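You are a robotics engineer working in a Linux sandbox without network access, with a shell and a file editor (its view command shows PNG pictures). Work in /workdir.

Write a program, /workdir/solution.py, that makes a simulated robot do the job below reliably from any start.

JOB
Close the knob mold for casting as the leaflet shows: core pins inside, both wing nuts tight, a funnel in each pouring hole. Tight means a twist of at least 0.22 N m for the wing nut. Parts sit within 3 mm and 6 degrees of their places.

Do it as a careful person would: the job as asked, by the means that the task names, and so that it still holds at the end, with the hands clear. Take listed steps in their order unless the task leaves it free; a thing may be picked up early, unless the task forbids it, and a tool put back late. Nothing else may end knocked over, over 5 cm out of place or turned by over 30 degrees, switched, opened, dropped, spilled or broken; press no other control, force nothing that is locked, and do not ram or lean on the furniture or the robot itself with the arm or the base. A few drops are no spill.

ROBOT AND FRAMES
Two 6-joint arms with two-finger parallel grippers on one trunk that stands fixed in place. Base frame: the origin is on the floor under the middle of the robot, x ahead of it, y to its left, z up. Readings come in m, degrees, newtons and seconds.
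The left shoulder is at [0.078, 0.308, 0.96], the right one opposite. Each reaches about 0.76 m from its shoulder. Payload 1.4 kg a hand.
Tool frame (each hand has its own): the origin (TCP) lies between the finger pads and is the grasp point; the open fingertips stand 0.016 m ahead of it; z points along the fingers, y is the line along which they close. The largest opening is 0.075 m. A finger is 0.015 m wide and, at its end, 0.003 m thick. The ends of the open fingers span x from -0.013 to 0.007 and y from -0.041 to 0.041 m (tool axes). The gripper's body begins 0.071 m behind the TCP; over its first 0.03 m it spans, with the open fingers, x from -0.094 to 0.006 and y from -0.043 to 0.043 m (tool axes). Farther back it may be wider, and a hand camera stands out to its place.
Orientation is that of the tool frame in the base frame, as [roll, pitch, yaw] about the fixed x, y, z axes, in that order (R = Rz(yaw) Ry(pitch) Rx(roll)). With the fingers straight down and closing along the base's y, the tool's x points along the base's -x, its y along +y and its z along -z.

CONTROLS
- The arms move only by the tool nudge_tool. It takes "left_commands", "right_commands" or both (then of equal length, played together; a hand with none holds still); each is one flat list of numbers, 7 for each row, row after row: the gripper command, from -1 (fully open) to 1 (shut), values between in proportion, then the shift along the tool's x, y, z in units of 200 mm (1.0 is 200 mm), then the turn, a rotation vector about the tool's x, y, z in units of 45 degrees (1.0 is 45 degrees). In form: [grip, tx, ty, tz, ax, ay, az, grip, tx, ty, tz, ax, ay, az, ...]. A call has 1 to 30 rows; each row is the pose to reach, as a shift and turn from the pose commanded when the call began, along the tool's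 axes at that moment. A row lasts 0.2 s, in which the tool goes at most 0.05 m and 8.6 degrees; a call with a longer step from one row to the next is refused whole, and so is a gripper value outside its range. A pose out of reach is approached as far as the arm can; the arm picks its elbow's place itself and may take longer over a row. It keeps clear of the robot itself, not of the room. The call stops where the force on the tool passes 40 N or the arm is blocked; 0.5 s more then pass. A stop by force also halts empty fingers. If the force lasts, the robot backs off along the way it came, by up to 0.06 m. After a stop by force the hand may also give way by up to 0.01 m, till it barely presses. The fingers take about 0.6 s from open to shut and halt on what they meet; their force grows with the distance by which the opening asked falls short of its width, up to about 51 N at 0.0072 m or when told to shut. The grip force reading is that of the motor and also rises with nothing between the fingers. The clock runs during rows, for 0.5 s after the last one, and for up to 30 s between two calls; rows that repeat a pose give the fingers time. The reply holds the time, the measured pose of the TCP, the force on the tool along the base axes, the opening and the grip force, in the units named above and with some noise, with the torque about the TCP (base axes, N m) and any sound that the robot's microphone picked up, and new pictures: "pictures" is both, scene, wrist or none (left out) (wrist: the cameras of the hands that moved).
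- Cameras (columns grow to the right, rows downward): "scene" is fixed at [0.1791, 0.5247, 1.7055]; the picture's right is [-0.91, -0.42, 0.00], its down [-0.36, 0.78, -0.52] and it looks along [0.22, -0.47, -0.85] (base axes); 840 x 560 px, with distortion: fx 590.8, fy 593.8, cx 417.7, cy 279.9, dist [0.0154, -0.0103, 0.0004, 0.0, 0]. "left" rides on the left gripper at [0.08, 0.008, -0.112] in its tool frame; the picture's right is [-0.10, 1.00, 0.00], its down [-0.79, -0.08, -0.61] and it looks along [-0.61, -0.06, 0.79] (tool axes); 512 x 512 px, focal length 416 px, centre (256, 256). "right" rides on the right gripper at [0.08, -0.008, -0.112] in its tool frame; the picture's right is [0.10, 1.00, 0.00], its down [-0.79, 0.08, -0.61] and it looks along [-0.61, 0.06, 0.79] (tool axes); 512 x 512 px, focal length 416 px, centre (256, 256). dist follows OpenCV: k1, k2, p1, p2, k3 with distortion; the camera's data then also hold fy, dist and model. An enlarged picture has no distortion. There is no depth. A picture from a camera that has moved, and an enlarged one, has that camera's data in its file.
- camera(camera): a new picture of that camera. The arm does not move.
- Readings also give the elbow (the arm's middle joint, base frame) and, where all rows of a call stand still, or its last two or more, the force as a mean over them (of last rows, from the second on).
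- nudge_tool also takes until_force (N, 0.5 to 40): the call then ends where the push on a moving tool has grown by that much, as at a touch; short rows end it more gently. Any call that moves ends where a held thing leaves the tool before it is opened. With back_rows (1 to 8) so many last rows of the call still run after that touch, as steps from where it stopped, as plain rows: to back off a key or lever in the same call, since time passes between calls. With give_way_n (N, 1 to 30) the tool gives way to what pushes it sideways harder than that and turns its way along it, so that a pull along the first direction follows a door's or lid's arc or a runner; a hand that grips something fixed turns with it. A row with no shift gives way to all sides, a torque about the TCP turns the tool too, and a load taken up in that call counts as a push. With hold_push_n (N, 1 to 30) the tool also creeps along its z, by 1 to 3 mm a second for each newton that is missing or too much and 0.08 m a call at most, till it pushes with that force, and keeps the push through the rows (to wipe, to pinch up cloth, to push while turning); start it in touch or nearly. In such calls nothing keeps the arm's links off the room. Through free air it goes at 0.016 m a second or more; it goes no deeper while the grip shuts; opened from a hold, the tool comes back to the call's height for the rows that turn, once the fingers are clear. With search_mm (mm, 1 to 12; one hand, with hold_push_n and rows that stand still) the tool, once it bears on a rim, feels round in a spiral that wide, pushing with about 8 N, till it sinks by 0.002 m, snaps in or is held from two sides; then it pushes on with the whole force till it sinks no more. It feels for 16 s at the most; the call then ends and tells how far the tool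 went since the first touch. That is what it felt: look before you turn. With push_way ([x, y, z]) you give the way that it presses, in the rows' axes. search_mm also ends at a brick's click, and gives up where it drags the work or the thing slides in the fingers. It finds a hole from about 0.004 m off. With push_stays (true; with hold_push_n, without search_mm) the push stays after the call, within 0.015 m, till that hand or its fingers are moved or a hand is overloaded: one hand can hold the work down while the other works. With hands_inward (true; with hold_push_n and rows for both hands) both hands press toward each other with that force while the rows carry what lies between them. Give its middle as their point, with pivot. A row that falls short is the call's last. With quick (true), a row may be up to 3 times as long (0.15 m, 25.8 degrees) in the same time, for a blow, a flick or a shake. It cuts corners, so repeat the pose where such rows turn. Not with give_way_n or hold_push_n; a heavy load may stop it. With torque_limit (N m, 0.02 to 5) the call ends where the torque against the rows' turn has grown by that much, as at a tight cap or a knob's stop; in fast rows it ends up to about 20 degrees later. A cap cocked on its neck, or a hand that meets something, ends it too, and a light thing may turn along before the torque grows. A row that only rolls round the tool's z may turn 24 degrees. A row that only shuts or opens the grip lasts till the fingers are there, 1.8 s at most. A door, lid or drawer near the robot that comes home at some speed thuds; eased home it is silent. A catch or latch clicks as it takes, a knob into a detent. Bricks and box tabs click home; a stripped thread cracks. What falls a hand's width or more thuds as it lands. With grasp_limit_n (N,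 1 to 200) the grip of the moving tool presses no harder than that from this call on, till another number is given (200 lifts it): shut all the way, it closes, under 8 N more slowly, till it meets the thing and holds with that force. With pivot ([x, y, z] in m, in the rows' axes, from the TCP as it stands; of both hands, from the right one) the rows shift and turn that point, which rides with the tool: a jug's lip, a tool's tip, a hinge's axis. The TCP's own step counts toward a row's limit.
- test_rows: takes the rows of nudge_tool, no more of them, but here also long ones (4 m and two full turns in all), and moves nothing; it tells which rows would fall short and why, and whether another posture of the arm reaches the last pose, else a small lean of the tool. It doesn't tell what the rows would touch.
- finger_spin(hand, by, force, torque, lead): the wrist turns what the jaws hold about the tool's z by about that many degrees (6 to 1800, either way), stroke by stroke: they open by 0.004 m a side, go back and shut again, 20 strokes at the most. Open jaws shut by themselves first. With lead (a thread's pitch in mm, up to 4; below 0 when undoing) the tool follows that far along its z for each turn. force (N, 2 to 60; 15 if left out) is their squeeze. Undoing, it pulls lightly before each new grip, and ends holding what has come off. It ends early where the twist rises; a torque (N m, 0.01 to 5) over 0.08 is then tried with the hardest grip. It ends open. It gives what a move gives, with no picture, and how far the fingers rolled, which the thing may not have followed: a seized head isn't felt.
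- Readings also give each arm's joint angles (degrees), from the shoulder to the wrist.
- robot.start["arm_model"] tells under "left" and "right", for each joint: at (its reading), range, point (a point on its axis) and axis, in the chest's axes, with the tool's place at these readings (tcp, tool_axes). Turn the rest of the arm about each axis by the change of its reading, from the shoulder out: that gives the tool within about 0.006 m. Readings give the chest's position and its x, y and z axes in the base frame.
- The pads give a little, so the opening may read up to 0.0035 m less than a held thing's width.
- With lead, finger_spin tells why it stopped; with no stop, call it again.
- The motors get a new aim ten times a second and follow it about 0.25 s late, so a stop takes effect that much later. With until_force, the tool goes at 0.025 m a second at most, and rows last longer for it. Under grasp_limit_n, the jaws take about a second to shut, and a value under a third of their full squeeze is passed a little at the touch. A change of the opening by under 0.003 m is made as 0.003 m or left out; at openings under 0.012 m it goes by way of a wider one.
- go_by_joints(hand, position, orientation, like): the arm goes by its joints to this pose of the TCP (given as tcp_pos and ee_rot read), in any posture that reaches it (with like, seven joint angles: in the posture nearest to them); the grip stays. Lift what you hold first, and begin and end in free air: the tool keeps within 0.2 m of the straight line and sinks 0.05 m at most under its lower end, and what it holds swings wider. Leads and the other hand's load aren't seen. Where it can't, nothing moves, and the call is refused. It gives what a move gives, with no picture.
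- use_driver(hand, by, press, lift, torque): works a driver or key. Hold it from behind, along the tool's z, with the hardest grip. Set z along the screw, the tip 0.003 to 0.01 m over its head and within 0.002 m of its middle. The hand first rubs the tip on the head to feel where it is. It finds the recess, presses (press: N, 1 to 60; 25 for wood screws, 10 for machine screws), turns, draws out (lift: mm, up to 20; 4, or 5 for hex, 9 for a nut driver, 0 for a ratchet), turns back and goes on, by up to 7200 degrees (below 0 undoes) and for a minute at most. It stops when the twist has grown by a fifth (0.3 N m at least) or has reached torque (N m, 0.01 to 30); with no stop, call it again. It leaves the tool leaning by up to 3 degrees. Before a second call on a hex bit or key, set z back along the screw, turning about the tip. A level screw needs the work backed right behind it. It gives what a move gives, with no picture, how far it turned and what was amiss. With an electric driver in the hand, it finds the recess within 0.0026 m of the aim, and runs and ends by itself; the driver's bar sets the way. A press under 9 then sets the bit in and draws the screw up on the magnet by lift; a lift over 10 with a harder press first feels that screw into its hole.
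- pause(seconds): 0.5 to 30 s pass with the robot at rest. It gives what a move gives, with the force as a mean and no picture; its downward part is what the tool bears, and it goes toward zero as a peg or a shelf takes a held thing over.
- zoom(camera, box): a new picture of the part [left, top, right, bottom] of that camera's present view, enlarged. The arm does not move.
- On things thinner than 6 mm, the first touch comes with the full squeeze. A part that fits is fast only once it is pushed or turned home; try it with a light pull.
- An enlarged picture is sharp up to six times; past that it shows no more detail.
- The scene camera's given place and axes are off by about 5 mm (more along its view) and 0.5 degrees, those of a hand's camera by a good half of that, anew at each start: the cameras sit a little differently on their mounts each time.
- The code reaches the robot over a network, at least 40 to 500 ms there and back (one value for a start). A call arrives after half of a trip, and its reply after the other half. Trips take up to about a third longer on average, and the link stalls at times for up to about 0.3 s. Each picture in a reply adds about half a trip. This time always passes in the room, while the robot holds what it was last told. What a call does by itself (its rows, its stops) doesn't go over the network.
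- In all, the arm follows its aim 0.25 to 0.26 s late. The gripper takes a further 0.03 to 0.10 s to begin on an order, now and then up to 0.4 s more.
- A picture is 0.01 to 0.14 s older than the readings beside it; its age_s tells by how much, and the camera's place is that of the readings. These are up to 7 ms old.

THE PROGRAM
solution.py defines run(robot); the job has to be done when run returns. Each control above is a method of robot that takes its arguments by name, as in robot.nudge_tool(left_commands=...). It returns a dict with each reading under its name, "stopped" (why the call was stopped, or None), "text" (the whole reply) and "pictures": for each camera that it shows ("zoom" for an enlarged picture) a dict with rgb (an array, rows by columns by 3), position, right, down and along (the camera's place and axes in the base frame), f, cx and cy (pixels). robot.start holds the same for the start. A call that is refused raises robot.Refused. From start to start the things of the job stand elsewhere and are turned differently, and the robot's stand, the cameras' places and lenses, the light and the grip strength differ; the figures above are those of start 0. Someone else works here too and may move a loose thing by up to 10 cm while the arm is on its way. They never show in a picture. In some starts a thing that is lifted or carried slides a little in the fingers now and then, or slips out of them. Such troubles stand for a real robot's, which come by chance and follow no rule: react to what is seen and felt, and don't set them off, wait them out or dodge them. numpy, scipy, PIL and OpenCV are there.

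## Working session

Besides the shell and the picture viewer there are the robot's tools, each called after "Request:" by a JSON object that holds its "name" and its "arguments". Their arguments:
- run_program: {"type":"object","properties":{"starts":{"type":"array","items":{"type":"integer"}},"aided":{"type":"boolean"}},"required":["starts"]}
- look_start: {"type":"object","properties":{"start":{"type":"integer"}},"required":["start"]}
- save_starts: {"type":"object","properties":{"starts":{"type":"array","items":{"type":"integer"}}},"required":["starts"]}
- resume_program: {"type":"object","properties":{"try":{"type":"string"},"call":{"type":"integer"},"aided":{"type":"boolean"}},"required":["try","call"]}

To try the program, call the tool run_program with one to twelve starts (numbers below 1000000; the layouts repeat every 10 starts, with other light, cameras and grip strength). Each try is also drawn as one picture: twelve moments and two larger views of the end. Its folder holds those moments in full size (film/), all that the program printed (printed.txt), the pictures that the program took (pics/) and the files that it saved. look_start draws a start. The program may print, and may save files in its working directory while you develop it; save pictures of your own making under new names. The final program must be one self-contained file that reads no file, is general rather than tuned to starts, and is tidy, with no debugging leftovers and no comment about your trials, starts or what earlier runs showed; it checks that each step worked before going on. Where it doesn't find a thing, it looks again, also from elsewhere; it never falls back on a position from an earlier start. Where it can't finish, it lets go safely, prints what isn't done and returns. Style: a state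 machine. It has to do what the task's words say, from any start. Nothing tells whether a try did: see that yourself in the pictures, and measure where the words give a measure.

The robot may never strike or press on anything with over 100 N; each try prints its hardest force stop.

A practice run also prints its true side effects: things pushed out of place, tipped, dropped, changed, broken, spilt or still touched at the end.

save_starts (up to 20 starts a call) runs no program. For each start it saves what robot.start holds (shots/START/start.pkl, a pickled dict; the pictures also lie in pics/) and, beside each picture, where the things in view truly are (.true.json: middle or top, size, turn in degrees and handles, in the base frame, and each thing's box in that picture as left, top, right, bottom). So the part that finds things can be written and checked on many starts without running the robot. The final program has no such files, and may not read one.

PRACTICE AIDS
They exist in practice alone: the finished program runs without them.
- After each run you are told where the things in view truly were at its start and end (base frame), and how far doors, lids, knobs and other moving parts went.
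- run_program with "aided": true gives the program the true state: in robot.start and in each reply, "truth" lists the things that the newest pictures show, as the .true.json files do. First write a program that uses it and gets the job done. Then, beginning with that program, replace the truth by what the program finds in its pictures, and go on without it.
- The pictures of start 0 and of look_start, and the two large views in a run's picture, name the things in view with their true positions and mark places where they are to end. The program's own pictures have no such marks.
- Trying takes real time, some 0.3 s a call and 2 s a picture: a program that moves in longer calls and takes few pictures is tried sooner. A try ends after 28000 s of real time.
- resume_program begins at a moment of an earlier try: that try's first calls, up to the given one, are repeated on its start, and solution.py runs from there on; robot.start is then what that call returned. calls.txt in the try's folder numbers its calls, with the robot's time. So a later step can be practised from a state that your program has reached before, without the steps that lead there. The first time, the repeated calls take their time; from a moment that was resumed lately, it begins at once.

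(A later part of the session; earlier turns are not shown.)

```bash
cd /workdir; cat src/n_bench.py
```

```text
# ---------------------------------------------------------------- handling the parts

def upright(kind, T, goal):
    """The pose at a goal that is turned least from T, among those that look the same."""
    if kind.round or kind is NUT:
        return frame(aligning(T[:3, 2], goal[:3, 2]) @ T[:3, :3], goal[:3, 3])
    return min(goal @ kind.twins, key=lambda G: norm(gap(G, T)[3:]))


class Insertion:
    """The steps by which a held part is put into its seat."""

    STUD = stud_shape()

    def __init__(self, bench, leg):
        self.bench, self.arm, self.turned = bench, leg.arm, leg.end
        self.kind = leg.arm.load[0].kind
        self.seat = min(bench.free_seats(self.kind), key=lambda S: norm(gap(bench.base.pose @ S, leg.end)[:2]))
        self.entry, self.spare, self.tries = self.kind.entry, 3 * MM, 0
        self.sides = self.arm.sides(self.tool(self.entry))

    def place(self, height):
        return upright(self.kind, self.turned, self.bench.base.pose @ self.seat) @ shift(z=height)

    def tool(self, height):
        return self.place(height) @ inv(self.arm.load[1])

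    def miss(self):
        return gap(self.arm.pose() @ self.arm.load[1], self.place(0))

    def viewpoints(self):
        """Two poses of the tool from which the seat is to be seen past the held part, the better one first."""
        bench, arm, T = self.bench, self.arm, self.tool(self.entry)
        if self.kind.small:
            return [raised(T @ shift(x=-10 * MM * (self.kind is NUT)), rise) for rise in (0.032, 0.047)]
        (thing, hold), rise = arm.load, MAT_Z + 0.125 - self.place(self.entry)[2, 3]

        def cost(P):
            view = View(bench.robot.start['pictures'][arm.hand], P @ arm.mount)
            view.screens = [(arm, gripper_solids(arm.opening()), P, MM), (thing, thing.shape, P @ hold, 3 * MM)]
            seen = len(view.visible(bench.mold(), bench.base.pose)[0])
            return max(1 - seen / 130, 0) + max(1 - arm.room(P) / (8 * DEG), 0) + 6 * norm((P - T)[:2, 3])

        return sorted((shift(*(unit(T[:3, 1] * (1, 1, 0)) * side + rise * EZ)) @ T for side in (-0.05, 0.05, -0.075, 0.075, -0.1, 0.1)),
                      key=cost)[:2]

    def look_from(self, T):
        self.bench.travel(self.arm, raised(T, 0.012))
        self.arm.stroke(T, self.sides, 12 * MM)
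        self.bench.look(self.arm, True)

    def survey(self):
        bench, arm = self.bench, self.arm
        first, second = self.viewpoints()
        try:
            self.look_from(first)
        except Setback:
            note('SECOND viewpoint')
            self.look_from(second)
        if self.kind is NUT:
            self.spot_stud()
        if min(arm.room(self.tool(0)), arm.room(self.tool(self.entry + 20 * MM))) < -3 * DEG:
            raise Setback(f'the {self.kind.name} has turned in the fingers')
        if not self.kind.small:
            bench.travel(arm, self.tool(self.entry + 25 * MM))
        arm.aim_gain[:] = 0.8

    def spot_stud(self):
        """The plate has play on the studs, so the stud itself is measured."""
        bench = self.bench
        foot = bench.base.pose @ shift(*self.seat[:2, 3])
        around = apply(foot, [(x, x, 0.083 + z) for x in (-0.02, 0.02) for z in (-0.02, 0.02)])
        view = bench.screen(self.arm.picture(around), bench.base)
        fit = best_of(fit_pose([view], self.STUD, foot @ shift(x, y), spread((1, 1, 0.01), 0.01), 0.8 * MM)
                      for x, y in product(np.arange(-3, 4) * MM, repeat=2))
        note('stud', fit.support, fit.count, gap(fit.pose, foot))
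        trace('stud', view, [(self.STUD, fit.pose), (bench.mold(), bench.base.pose)])
        if fit.support > 0.66 and fit.count > 30:
            self.seat = shift(*(inv(bench.base.pose) @ fit.pose)[:2, 3], self.seat[2, 3])

    def gauge(self, gain):
        """A small part that bears on the rim tells how far from the camera it is held."""
        arm = self.arm
        thing, hold = arm.load
        ray = unit(thing.pose[:3, 3] - (arm.pose() @ arm.mount)[:3, 3])
        deeper = gain * np.clip(self.miss()[2] - self.entry, -4 * MM, 4 * MM) / -ray[2]
        arm.load = thing, inv(arm.pose()) @ shift(*(deeper * ray)) @ arm.pose() @ hold

    def touch_rim(self):
        self.arm.stroke(self.tool(self.entry - 5 * MM) @ shift(y=5 * MM), self.sides, 25 * MM, free=False)
        self.bench.look(self.arm)
        note('gauge', self.miss(), self.arm.value('ft_force').tolist())
        self.gauge(1.0)

    def hover(self, most):
        """Come down to just over the entry, till that repeats well."""
        for count in range(most):
            self.arm.stroke(self.tool(self.entry + self.spare), self.sides)
            self.bench.look(self.arm)
            note('hover', self.miss())
            if norm(self.miss()[:2]) < (0.9 if count else 0.5) * MM:
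                break

    def enter(self):
        """Lower the part into its guide, with each try a little farther off the aim. Where it comes to bear beside
        the guide, it is slid toward it. Tells whether it is in."""
        arm = self.arm
        aim, inside = self.entry - np.array((9, 4.2) if self.entry > 8 * MM else (6, 2.2)) * MM
        aside = 0.5 * MM * np.sqrt(max(self.tries - 1, 0)) * np.array([np.cos(2.4 * self.tries), np.sin(2.4 * self.tries)])
        self.tries += 1
        arm.stroke(shift(*aside) @ self.tool(aim), self.sides, self.entry + 20 * MM - aim, free=False)
        note('down', self.miss(), arm.value('ft_force').tolist())
        for slides in range(3):
            if self.miss()[2] > inside - 1.2 * MM:
                self.bench.look(arm)
                note('seen', self.miss())
            *off, height = self.miss()[:3]
            if height <= inside or slides == 2 or norm(off - aside) < 0.7 * MM:
                break
            beyond = aside - unit(off - aside) * MM
            arm.glide(shift(*beyond) @ self.tool(aim), 2 * MM, free=False)
            note('slid', self.miss(), arm.value('ft_force').tolist())
        if height > inside + MM and self.kind.small:
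            self.gauge(0.6)
        elif height > inside:
            self.spare = np.clip(height - self.entry + 2.5 * MM, self.spare, 7 * MM)
        return height <= inside

    def press(self):
        """Push the part home; the plate is let go just short, with the fingertips clear of the half beneath it."""
        end = 3 * MM if self.kind is PLATE else -7 * MM
        self.arm.glide(shift(*self.miss()[:2]) @ self.tool(end), 5 * MM, free=False)
        note('seat', self.miss(), self.arm.value('ft_force').tolist())


class Bench(Finder):
    """Taking parts up, carrying them and putting them in."""

    def __init__(self, robot):
        super().__init__(robot)
        self.grasped = []       # arm and pose of the tool for each grasp so far; they aren't liked a second time
        self.lost_at = None     # where a thing that is missing was last seen
        self.doubted = False    # whether a mishap may have shifted something on the mold

    def lose(self, thing):
        self.things.remove(thing)
        self.lost_at = thing.middle()

    # -- planning

    def relief_ahead(self, thing, kinds):
        """The relief without a thing, as it will be once the parts of some kinds are in their seats."""
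        return self.relief(thing, more=[Thing(kind, self.base.pose @ seat) for kind in kinds for seat in self.free_seats(kind)])

    def source(self, thing, relief):
        """The station at which a resting thing is taken up. A grasp that was tried before costs more."""
        station = Station(self.arms, relief, thing.kind.grasps, thing.kind.equals(raised(thing.pose, relief.lift(thing))))
        if not thing.kind.small and self.on_mold(thing.middle()):       # the shut fingers must not catch the part beneath
            for costs, tools in zip(station.costs, station.tools):
                costs[np.isinf(relief.crowding(tools, thing.kind.grasps[0].width))] = np.inf
        if thing.kind is NUT and np.ptp(relief.top(thing.corners(3 * MM))) > 6 * MM:        # a wing may be too low to catch
            station.costs += [20 * (grasp.width > 0.03) for grasp in NUT.grasps]
        for arm, T in self.grasped:
            tools = station.tools[self.arms.index(arm)]
            alike = np.linalg.norm(tools[:, :3, :3] - T[:3, :3], axis=(1, 2)) < 0.25
            station.costs[self.arms.index(arm)] += 2 * (alike & (np.linalg.norm(tools[:, :3, 3] - T[:3, 3], axis=1) < 0.015))
        return station

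    def toil(self, thing, relief):
        """The cost of the best way to take a thing up."""
        return (self.source(thing, relief).costs + [grasp.cost for grasp in thing.kind.grasps]).min()

    def goal(self, kind, relief, grasps, slack=0.0):
        """The station at which a kind of part is let go in one of its seats."""
        poses = [self.base.pose @ seat @ twin for seat in self.free_seats(kind) for twin in (PIN if kind is NUT else kind).twins]
        slack += {PLATE: 12, PIN: -1}.get(kind, 4) * MM
        station = Station(self.arms, relief, grasps, poses, slack=slack, rise=kind.entry + 20 * MM)
        station.costs[:, [not grasp.final for grasp in grasps]] = np.inf
        return station

    def plan_taking(self, things):
        """The first leg for the handiest of some resting things, or None."""
        options = []
        for thing in things:
            now, later = self.relief(thing), self.relief_ahead(thing, PARTS[:PARTS.index(thing.kind)])
            source, goal = self.source(thing, now), self.goal(thing.kind, later, thing.kind.grasps)
            costs = source.costs + [grasp.cost for grasp in thing.kind.grasps]
            if np.isfinite(costs.min()):
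                options.append((min((costs + goal.costs).min(), costs.min() + 20), thing, now.lift(thing), later, source, goal))
        for _, thing, lift, relief, source, goal in sorted(options, key=lambda option: option[0]):
            kind = thing.kind
            leg = plan_carry(self.arms, relief, kind, kind.grasps, source.costs, goal, kind is self.due())
            if leg:
                note('plan', kind.name, leg.arm.hand, leg.cost, leg.final, 'w', leg.grasp.width, 'lean put', 180 - tilt(leg.end @ leg.grasp.pose) / DEG, 'part tilt', tilt(leg.end) / DEG)
                leg.thing = thing
                leg.start = raised(source.parts[self.arms.index(leg.arm), kind.grasps.index(leg.grasp)], -lift)
                return leg
        return None

    def plan_onward(self, leg):
        """A leg toward the seat for a thing as it truly sits in the fingers, or None."""
        (thing, hold), relief = leg.arm.load, self.relief()
        grasps = [*thing.kind.grasps, Grasp(inv(hold), leg.grasp.width, leg.grasp.opening, 0, leg.final, leg.grasp.up)]
        outset = np.full((2, len(grasps)), np.inf)
        outset[self.arms.index(leg.arm), -1] = 0
        return plan_carry(self.arms, relief, thing.kind, grasps, outset, self.goal(thing.kind, relief, grasps, 1.5 * MM), True)

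    # -- taking up and letting go

    def approach(self, leg):
        """Go over a thing and look at it. Returns where to close the fingers, or None if the plan no longer fits."""
        arm, thing, pose, kind = leg.arm, leg.thing, leg.start, leg.thing.kind
        arm.grip = 1 - 2 * leg.grasp.opening / 0.075
        self.travel(arm, raised(pose @ leg.grasp.pose, 0.05))
        if not self.spot(arm, thing, 0.02):
            self.lose(thing)
            raise Setback(f'the {kind.name} is not where it was')
        now = min(kind.equals(thing.pose), key=lambda P: norm(gap(P, pose)[3:]))
        if kind.round and tilt(thing.pose) < 25 * DEG:
            now = upright(kind, pose, thing.pose)
        change = gap(now @ shift(*kind.middle), pose @ shift(*kind.middle))
        note('approach', change, 'lean', 180 - tilt(now @ leg.grasp.pose) / DEG)
        if norm(change[:2]) > 12 * MM or norm(change[3:]) > 10 * DEG or arm.room(now @ leg.grasp.pose) < DEG:
            return None
        thing.pose = now if kind.round else min(thing.pose @ kind.twins, key=lambda P: norm(gap(P, now)[3:]))
        return now @ leg.grasp.pose

    def straddle(self, leg, T):
        """Bring the open fingers round a thing. A low grasp is surest with the tips touching down."""
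        arm, relief = leg.arm, self.relief(leg.thing)
        over = relief.gaps(raised(T, relief.lift(leg.thing))[None], gripper_points(leg.grasp.opening))[0, 0]
        low = over < (7 if leg.thing.kind is NUT and leg.grasp.width > 0.03 else 3) * MM
        T = raised(T, min(2 * MM - over, 0)) if low else T
        arm.glide(raised(T, 0.03))
        arm.reach(raised(T, 7 * MM * low), 1.5 * MM)
        if low:
            arm.glide(raised(T, -2 * MM), 4 * MM, free=False)
        miss = gap(arm.pose(), T)
        note('straddle', low, miss, arm.value('ft_force').tolist())
        if norm(miss[:2]) > 4.5 * MM or abs(miss[2]) > (6.5 if low else 4.5) * MM:
            raise Setback(f'the fingers did not get to the {leg.thing.kind.name}')

    def take(self, leg, T):
        """Pinch a thing and lift it. A small one that is caught in some other way is kept, in a rough grasp."""
        arm, thing = leg.arm, leg.thing
        self.grasped.append((arm, T))
        self.straddle(leg, T)
        arm.set_opening(0)
        note('closed', arm.opening(), arm.value('finger_force'), gap(arm.pose(), T))
        if not leg.grasp.holds(arm.opening()):
            alone = np.isfinite(self.relief(thing).crowding(raised(arm.pose(), 3 * MM)[None], round(arm.opening(), 3)))
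            if not (thing.kind.small and arm.opening() > 5 * MM and alone):
                arm.set_opening(max(leg.grasp.opening, arm.opening() + 6 * MM))
                raise Setback(f'the fingers missed the {thing.kind.name}')
            note('ODD grasp')
            opening = max(leg.grasp.opening, round(arm.opening(), 3) + 8 * MM)
            leg.grasp, leg.final = Grasp(leg.grasp.pose, arm.opening(), opening, up=thing.pose[2, :3]), False
            tips = apply(arm.pose(), gripper_points(opening))[:, 2].min()
            thing.pose = raised(thing.pose, min(tips - 4 * MM - apply(thing.pose, thing.kind.corners)[:, 2].min(), 0))
        hold = inv(arm.pose()) @ thing.pose
        hold[1, 3] -= (inv(arm.pose()) @ T)[1, 3]
        arm.load = thing, hold
        arm.aim_gain[:] = 0.8
        arm.glide(raised(arm.pose(), 0.05))
        thing.pose = arm.pose() @ hold
        if leg.grasp.rough:
            return
        view = self.screen(arm.picture(thing.corners(8 * MM)))
        seen = self.spot_load(arm, view, True)
        trace('load', view, [(thing.shape, thing.pose)])
        if not seen:
            raise Setback(f'the {thing.kind.name} sits oddly in the fingers')

    def release(self, arm, opening):
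        thing, hold = arm.load
        thing.pose, thing.shape, arm.load = arm.pose() @ hold, thing.kind.shape, None
        arm.play([arm.read()], free=False)
        arm.set_opening(opening)
        if arm.opening() < opening - 3 * MM:        # the fingertips are in a hollow, and would lift the part round it
            arm.set_opening(arm.opening() - 2 * MM)
        arm.aim_gain[:] = 0.8
        arm.glide(raised(arm.pose(), 0.045))

    def put_down(self, leg, planned):
        """Set the held thing on the mat, to be taken up anew. Where it has slid in the fingers and the arm
        can't make up for that, the tool keeps to its planned pose."""
        arm = leg.arm
        (thing, hold), relief = arm.load, self.relief()
        floor, exact = apply(leg.end, thing.kind.corners)[:, 2].min(), leg.end @ inv(hold)
        for share in np.linspace(0, 1, 5):
            T = moved(exact, share * gap(planned, exact))
            T = raised(T, floor - apply(T @ hold, thing.kind.corners)[:, 2].min())
            if np.isfinite(strain(arm, T, leg.grasp.opening) + relief.crowding(raised(T, 3 * MM)[None], leg.grasp.opening)):
                break
        self.travel(arm, raised(T, 0.03))
        arm.glide(raised(T, 0.008))
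        arm.glide(raised(T, -0.004), 4 * MM, free=False)
        note('relay', share, gap(arm.pose(), T), arm.value('ft_force').tolist())
        self.release(arm, leg.grasp.opening)
        if tilt(thing.pose) < 40 * DEG:
            thing.pose = frame(levelled(thing.pose)[:3, :3], (*thing.pose[:2, 3], floor))
        if not self.spot(arm, thing, 0.02):
            self.lose(thing)

    def put_back(self, leg):
        """Set the held thing down where it was taken up."""
        self.put_down(Leg(leg.arm, leg.grasp, leg.start, False, 0), self.grasped[-1][1])

    def reconsider(self, thing):
        """Look at a thing from near by. Tells whether it lies otherwise than was thought."""
        before, arm = apply(thing.pose, thing.kind.corners), self.overlook(thing.middle(), self.relief(), 0.26)
        if arm and not self.spot(arm, thing, 0.02):
            self.lose(thing)
            return True
        return np.abs(apply(thing.pose, thing.kind.corners) - before).max() > 4 * MM

    def push(self, thing):
        """Shove a thing that can't be taken where it lies. Tells whether there was a way to do so."""
        plan = plan_push(self.arms, self.relief(thing), self.relief(), thing)
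        if plan is None:
            return False
        arm, first, last = plan
        arm.grip = 1.0
        self.travel(arm, raised(first, 0.05))
        before = thing.middle()
        note('push', thing.kind.name, arm.hand, (before / MM).round().tolist(), gap(last, first), 180 - tilt(first) / DEG)
        if not self.spot(arm, thing, 0.02):
            self.lose(thing)
        elif norm((thing.middle() - before)[:2]) < 10 * MM:
            first, last = (shift(*(thing.middle() - before)[:2]) @ T for T in (first, last))
            arm.glide(raised(first, 0.02))
            arm.reach(first, 1.5 * MM, 2)
            arm.glide(last, 6 * MM, free=False)
            arm.glide(shift(*(8 * MM * unit(gap(first, last)[:3]))) @ arm.pose(), 6 * MM)
            arm.glide(raised(arm.pose(), 0.05))
            thing.pose = shift(*(gap(last, first)[:2] * 0.7)) @ thing.pose
            self.lose(thing)
        return True

    # -- putting in

    def look(self, arm, afresh=False):
        """Measure the held thing and the mold in the same pictures."""
        thing, hold = arm.load
        thing.pose = arm.pose() @ hold
        views = [self.screen(arm.picture())]
        if thing.kind.small:
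            views.append(self.screen(arm.picture(thing.corners(14 * MM))))
        if not self.spot_load(arm, views[-1]):
            raise Setback(f'the {thing.kind.name} sits oddly in the fingers')
        seen = not afresh and self.spot_mold(views, 0, 1) or self.spot_mold(views, 0.015)
        trace('look', views[-1], [(thing.shape, thing.pose), (self.mold(), self.base.pose)])
        if not seen and (afresh or thing.kind.small):
            raise Setback('the mold is not where it was')
        return views[-1]

    def insert(self, leg):
        """Bring the held thing over its seat, lower it into its guide and press it home. Returns that seat."""
        job = Insertion(self, leg)
        for attempt in range(4):
            job.survey()
            if job.kind is NUT and not attempt:
                job.touch_rim()
            for hovers in (3, 1, 1, 1):
                job.hover(hovers)
                if job.enter():
                    job.press()
                    self.release(leg.arm, leg.grasp.opening)
                    return inv(self.base.pose) @ job.place(0)
            leg.arm.glide(raised(leg.arm.pose(), 0.02), 8 * MM)
        raise Setback(f'the {job.kind.name} does not go in')

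    def check_seat(self, thing, seat, arm=None):
        """Look at a thing that was let go at a seat, and note it as seated if it is. The hand that let go of a small
        one may judge alone; otherwise it takes views from two sides."""
        kind, views, eyes = thing.kind, [], []
        thing.seat, thing.pose = None, self.base.pose @ seat
        fit, sits = best_of([]), False
        for count in range(int(arm is None or not kind.small), 4):
            if count:
                arm = self.overlook(thing.middle(), self.relief(), 0.24, eyes) or self.find_mold()
            fresh = [arm.picture()] + ([arm.picture(thing.corners(0.02))] if kind.small else [])
            eyes.append(fresh[0].pose[:3, 3])
            before = self.base.pose
            if not self.spot_mold(fresh, 0.015):
                continue
            place = thing.pose = self.base.pose @ seat
            for view in views:
                view.carry(self.base.pose @ inv(before))
            views.append(self.screen(fresh[-1]))
            starts = [place] + [T for view in views
                                for _, T in search_pose(view, kind.shape, [place], 6 * MM, thing, level=False)]
            prior = spread((1, 1, 2), 3) if kind.small and len(views) == 1 else spread(3, 3)
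            fit = best_of(fit_pose(views, kind.shape, T, prior, 3 * MM, thing, place) for T in starts)
            if not kind.small:
                level = fit_pose(views, kind.shape, place, spread((3, 3, 0.1), (0.02, 0.02, 3), place[:3, :3]), 2 * MM, thing)
                note('   level', level.support, fit.support, gap(fit.pose, place))
                fit = level if level.support > max(0.7, fit.support - 0.12) else fit
            off = inv(place) @ fit.pose
            note('PLACED', kind.name, len(views), fit.support, fit.count, gap(off, np.eye(4)))
            trace('placed', views[-1], [(kind.shape, fit.pose), (self.mold(), self.base.pose)])
            sits = norm(off[:2, 3]) < 3.5 * MM and off[2, 3] < 2.5 * MM and tilt(off) < (6 if kind.small else 1.5) * DEG
            if sits and fit.support > 0.6 and (kind.small or len(views) > 1):
                break
        if fit.support < 0.5 or not likely(views[-1], kind, fit.pose):
            self.lose(thing)
            raise Setback(f'the {kind.name} did not stay in its place')
        if not sits:
            thing.pose = fit.pose
            raise Setback(f'the {kind.name} does not sit right')
        thing.seat = seat if kind.small else seat @ flat(off)
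        thing.pose = self.base.pose @ thing.seat
```

```bash
cd /workdir; cat src/q_job.py; cat main.py; cat off.py; cat replay.py
```

```text
# ---------------------------------------------------------------- the job

class State(Enum):
    CALIBRATE = auto()      # find the clamp base, and learn from it where the arms and cameras truly are
    SURVEY = auto()         # measure the board, the leaflet and the large parts
    SEARCH = auto()         # look for the parts that are missing
    CHOOSE = auto()         # decide what the leaflet, or a mishap, asks for next
    PUSH = auto()           # shove a part that can't be taken where it lies
    TAKE = auto()           # take up the chosen part
    RELAY = auto()          # set it on the mat, for a better grasp or for the other hand
    INSERT = auto()         # put it into its seat and see that it sits there
    SCREW = auto()          # run a wing nut down its stud
    TIGHTEN = auto()        # tighten both wing nuts in turn
    AUDIT = auto()          # look at the mold afresh
    RECOVER = auto()        # after a setback, get the hands free and clear
    FINISH = auto()         # park the arms and report
    END = auto()


class Job(Fitter):
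    """The state machine: each state has a method that does its work and returns the next state."""

    MOST_SETBACKS, MOST_ROUNDS = 32, 130

    def __init__(self, robot):
        super().__init__(robot)
        self.leg = self.stuck = None
        self.cleared = set()                    # loose parts that the growing mold won't hem in
        self.failed = self.trouble = None       # the state that met the last setback, and what that was
        self.setbacks = self.rounds = 0
        self.tight = self.audited = False
        self.mishaps = Setback, robot.Refused, ValueError, LookupError      # the last two come of degenerate fits
        self.state = State.CALIBRATE

    def run(self):
        while self.state is not State.END:
            try:
                note('>>', self.state.name)
                self.state = getattr(self, 'do_' + self.state.name.lower())()
            except self.mishaps as mishap:
                note('SETBACK', self.state.name, mishap, blame(mishap))
                self.setbacks += 1
                self.trouble = str(mishap)
                if self.state is not State.RECOVER:
                    self.failed = self.state
                self.state = State.RECOVER if self.setbacks < self.MOST_SETBACKS else State.FINISH

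    def loose(self, *kinds):
        return [thing for thing in self.things if thing.kind in kinds and thing.seat is None]

    def do_calibrate(self):
        if not any(self.find_base(x, y) for x, y in ((0.43, 0.1), (0.5, 0.0), (0.38, 0.2), (0.38, -0.1), (0.52, 0.2))):
            raise Setback('the clamp base is not to be found')
        if not all(self.learn(arm) for arm in self.arms):
            raise Setback('the clamp base is not seen well enough')
        self.place_board(self.base.pose @ turn(EZ, np.pi / 2))
        return State.SURVEY

    def do_survey(self):
        self.survey()
        return State.SEARCH

    def do_search(self):
        around, self.lost_at = self.lost_at, None
        if around is not None and self.on_mold(around, 0.05):
            self.doubted = True
            self.find_mold()
        self.search(around)
        note('found', [(t.kind.name[-4:], *(t.middle() / MM).round().astype(int).tolist(), round(tilt(t.pose) / DEG)) for t in self.loose(*PARTS)])
        kind = self.due()
        if kind and not self.loose(kind):
            self.setbacks += self.MOST_SETBACKS // 4
            raise Setback(f'a {kind.name} is not to be found')
        for thing in self.loose(kind):
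            for seat in self.free_seats(kind):
                off = inv(self.base.pose @ seat) @ thing.pose
                if norm(off[:2, 3]) < 4 * MM and abs(off[2, 3]) < 8 * MM and tilt(off) < 8 * DEG:
                    thing.seat = seat @ flat(off) if kind is NUT else seat
        return State.CHOOSE

    def do_choose(self):
        self.rounds += 1
        kind, nuts = self.due(), self.seated(NUT)
        self.tight &= kind in (FUNNEL, None)
        strays = [thing for thing in self.loose(*PARTS) if self.on_mold(thing.middle())]
        if self.rounds > self.MOST_ROUNDS:
            return State.FINISH
        if self.lost_at is not None or kind and not self.loose(kind):
            return State.SEARCH
        if not strays:
            if self.doubted:
                return State.AUDIT
            if any(not self.spells[nut] or kind is not NUT and nut not in self.run_in for nut in nuts):
                return State.SCREW
            if kind in (FUNNEL, None) and not self.tight:
                return State.TIGHTEN
            if kind is None:
                return State.FINISH if self.audited else State.AUDIT
        wanted = strays or self.hemmed_in() or self.loose(kind)
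        self.leg = self.plan_taking(wanted) or self.plan_taking(self.blocking(wanted))
        self.stuck = wanted[0]
        return State.TAKE if self.leg else State.PUSH

    def hemmed_in(self):
        """A part, if there is one, that is better moved now, since the mold will stand in the way when its turn comes."""
        for thing in self.loose(*PARTS[PARTS.index(self.due()) + 1:]) if not self.seated(TEAL) else ():
            if thing not in self.cleared:
                later = self.toil(thing, self.relief_ahead(thing, PARTS[:PARTS.index(thing.kind) + thing.kind.small]))
                if thing.kind.small and later > 4.5 and later >= self.toil(thing, self.relief(thing)) + 2:
                    return [thing]
                self.cleared.add(thing)
        return []

    def blocking(self, wanted):
        """The loose parts without which one of those wanted could be taken."""
        return [other for other in self.loose(*PARTS) if other not in wanted and any(
            norm(other.middle() - thing.middle()) < 0.15
            and self.toil(thing, self.relief(thing, other)) < self.toil(thing, self.relief(thing))
            for thing in wanted)]

    def do_push(self):
        thing = self.stuck
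        if not self.push(thing):
            self.cleared.add(thing)
            if (thing.kind is self.due() or self.on_mold(thing.middle())) and not self.reconsider(thing):
                self.lose(thing)
                raise Setback(f'there is no way to take the {thing.kind.name}')
        return State.CHOOSE

    def do_take(self):
        leg, planned = self.leg, self.leg.grasp
        self.audited = False
        T = self.approach(leg)
        if T is None:
            return State.CHOOSE
        self.take(leg, T)
        if not leg.final and leg.grasp is planned:
            return State.RELAY
        onward = self.plan_onward(leg)
        if onward is None:
            raise Setback(f'there is no way on with the {leg.thing.kind.name}')
        leg.end, leg.grasp = onward.end, onward.grasp
        return State.INSERT if onward.final else State.RELAY

    def do_relay(self):
        self.put_down(self.leg, self.leg.end @ self.leg.grasp.pose)
        return State.CHOOSE

    def do_insert(self):
        self.check_seat(self.leg.thing, self.insert(self.leg), self.leg.arm)
        return State.CHOOSE

    def do_screw(self):
        """A few strokes for the higher nut. One that ran down alone would tip the plate."""
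        nut = max(set(self.seated(NUT)) - self.run_in, key=lambda nut: (not self.spells[nut], nut.seat[2, 3]))
        arm = self.visit(nut)
        self.spells[nut] += 1
        strokes = int((nut.seat[2, 3] - self.LOWEST - 0.8 * MM) / (self.PITCH / 2))
        met = strokes < 1
        if not met:
            met = self.run_down(arm, nut, min(strokes, 6))
            self.spot_nut(arm, nut)
        spent = self.spells[nut] > 4
        if (met or spent) and nut.seat[2, 3] < self.THREADED:
            self.run_in.add(nut)
        elif spent:
            if nut.seat[2, 3] > self.THREADED + 1.5 * MM:
                nut.seat = None
                del self.spells[nut]
            raise Setback('a wing nut does not run down its stud')
        return State.CHOOSE

    def do_tighten(self):
        """Each nut eases as the other one is turned, so they take turns till neither gives any more."""
        nuts, firm = self.seated(NUT), 0
        for count in range(48):
            nut = nuts[count % 2]
            arm = self.visit(nut)
            holds, swept = self.tighten(arm, nut)
            turned = self.spot_nut(arm, nut)
            note('tighten', arm.hand, holds, swept / DEG, turned / DEG, tally())
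            firm = firm + 1 if holds and abs(turned) < 10 * DEG and swept < 130 * DEG else 0
            if firm == len(nuts):
                self.tight = True
                return State.CHOOSE
        raise Setback('the wing nuts do not get tight')

    def do_audit(self):
        """Check the uppermost parts in the mold: these are the ones that a mishap can have shifted."""
        self.find_mold()
        for thing in next((things for things in map(self.seated, PARTS[::-1]) if things), []):
            if thing.kind is NUT:
                self.visit(thing)
            else:
                self.check_seat(thing, thing.seat)
        self.doubted, self.audited = False, True
        return State.CHOOSE

    def do_recover(self):
        for arm in self.arms:
            if arm.load:
                arm.set_opening(0)
                if arm.opening() < 2 * MM:
                    (thing, hold), arm.load = arm.load, None
                    thing.pose, thing.shape = arm.pose() @ hold, thing.kind.shape
                    self.lose(thing)
            if arm.pose()[2, 3] < MAT_Z + 0.125:
                arm.glide(raised(arm.pose(), 0.045))
            if arm.load:
                self.put_back(self.leg)
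        self.doubted |= self.failed in (State.INSERT, State.SCREW, State.TIGHTEN)
        return self.failed if self.failed in (State.CALIBRATE, State.SURVEY) else State.CHOOSE

    def do_finish(self):
        for arm in sorted(self.arms, key=lambda arm: arm not in self.working):
            for step in (lambda: arm.load and self.put_back(self.leg), lambda: self.park(arm)):
                try:
                    step()
                except self.mishaps as mishap:
                    self.trouble, arm.load = str(mishap), None
        undone = [f'{len(self.free_seats(kind))} x {kind.name} not in place' for kind in PARTS if self.free_seats(kind)]
        undone += [] if self.tight else ['wing nuts not tight']
        if undone:
            print(f'Not done: {", ".join(undone)}. Last trouble: {self.trouble}.')
        else:
            print('The mold is closed: core pins inside, both wing nuts tight, a funnel in each pouring hole.')
        return State.END
_run=Job.run
def _wrap(name):
    f=getattr(Job,name)
    def g(self):
        save(self,'c%d'%_T['calls']) if name in('do_choose',) and not _T.get('replay') else None
        return f(self)
    setattr(Job,name,g)
_wrap('do_choose')
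def run(robot):
    robot=Spy(robot)
    if RESUME: job=restore(robot,RESUME); job.state=State.CHOOSE; job.run()
    else: Job(robot).run()
    note('END')
RESUME=None
"""offline: job,arm,view = at(run, offset, state_call, call)"""
import os; os.environ['OMP_NUM_THREADS']='1'
import pickle,cv2,numpy as np
import solution as S
from solution import *
from PIL import Image
S.note=lambda *w,when=True: when and print('  note',' '.join(S._f(x) for x in w))
class R: Refused=KeyboardInterrupt
def entry(run,i):
    with open('runs/'+run+'/tape.pkl','rb') as f:
        last=None
        for j in range(i+1):
            n,k,r=pickle.load(f)
            if 'left_tcp_pos' in r and n not in('camera','zoom'): last=r
    for p in r['pictures'].values(): p['rgb']=cv2.imdecode(p['rgb'],-1)
    return n,k,r,last
def at(run,offset,state,call):
    n,k,r,last=entry(run,call-offset)
    rb=R(); rb.start=last; job=restore(rb,'runs/%s/state_c%d.pkl'%(run,state))
    arm=[a for a in job.arms if a.hand==k['camera']][0]
    view=View(list(r['pictures'].values())[0],arm.pose()@arm.mount); view.screens.append((arm,gripper_solids(arm.opening()),arm.pose(),MM))
    return job,arm,view
def draw(view,items):
    img=view.rgb.copy()
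    for col,(shape,T) in zip([(255,0,0),(0,255,0),(255,255,0),(0,0,255)],items):
        for u,v in view.project(apply(T,view.visible(shape,T)[0])): cv2.circle(img,(int(u*16),int(v*16)),11,col,-1,cv2.LINE_AA,4)
    return Image.fromarray(img)
"""python3 replay.py runs/NNN_startS [lastcall]: run the present solution.py on the recorded replies; output in /workdir/rp/..."""
import sys,os,pickle,shutil,cv2,runpy
def tape(run):
    with open(f'{run}/tape.pkl','rb') as f:
        while True:
            try: name,k,r=pickle.load(f)
            except EOFError: return
            for p in r['pictures'].values(): p['rgb']=cv2.imdecode(p['rgb'],-1)
            yield name,k,r
class End(BaseException): pass
class Robot:
    class Refused(Exception): pass
    def __init__(s,run,last): s.t=tape(run); s.start=next(s.t)[2]; s.n=0; s.last=last
    def __getattr__(s,name):
        def call(**k):
            s.n+=1; e=next(s.t,None)
            if e is None or s.n>s.last: raise End('end')
            if e[0]!=name and {e[0],name}!={'zoom','camera'}: raise End(f'diverged at {s.n}: {e[0]} vs {name}')
            r=e[2]
            if e[0]!=name: p=list(r['pictures'].values())[0]; r['pictures']={'zoom':p,k['camera']:p}
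            return r
        return call
if __name__=='__main__':
    run=os.path.abspath(sys.argv[1]); out='/workdir/rp/'+os.path.basename(run)
    shutil.rmtree(out,ignore_errors=True); os.makedirs(out); os.chdir(out)
    g=runpy.run_path('/workdir/solution.py'); g['_T']['replay']=True
    try: g['run'](Robot(run,int(sys.argv[2]) if len(sys.argv)>2 else 1e9))
    except End as e: print(e)
```

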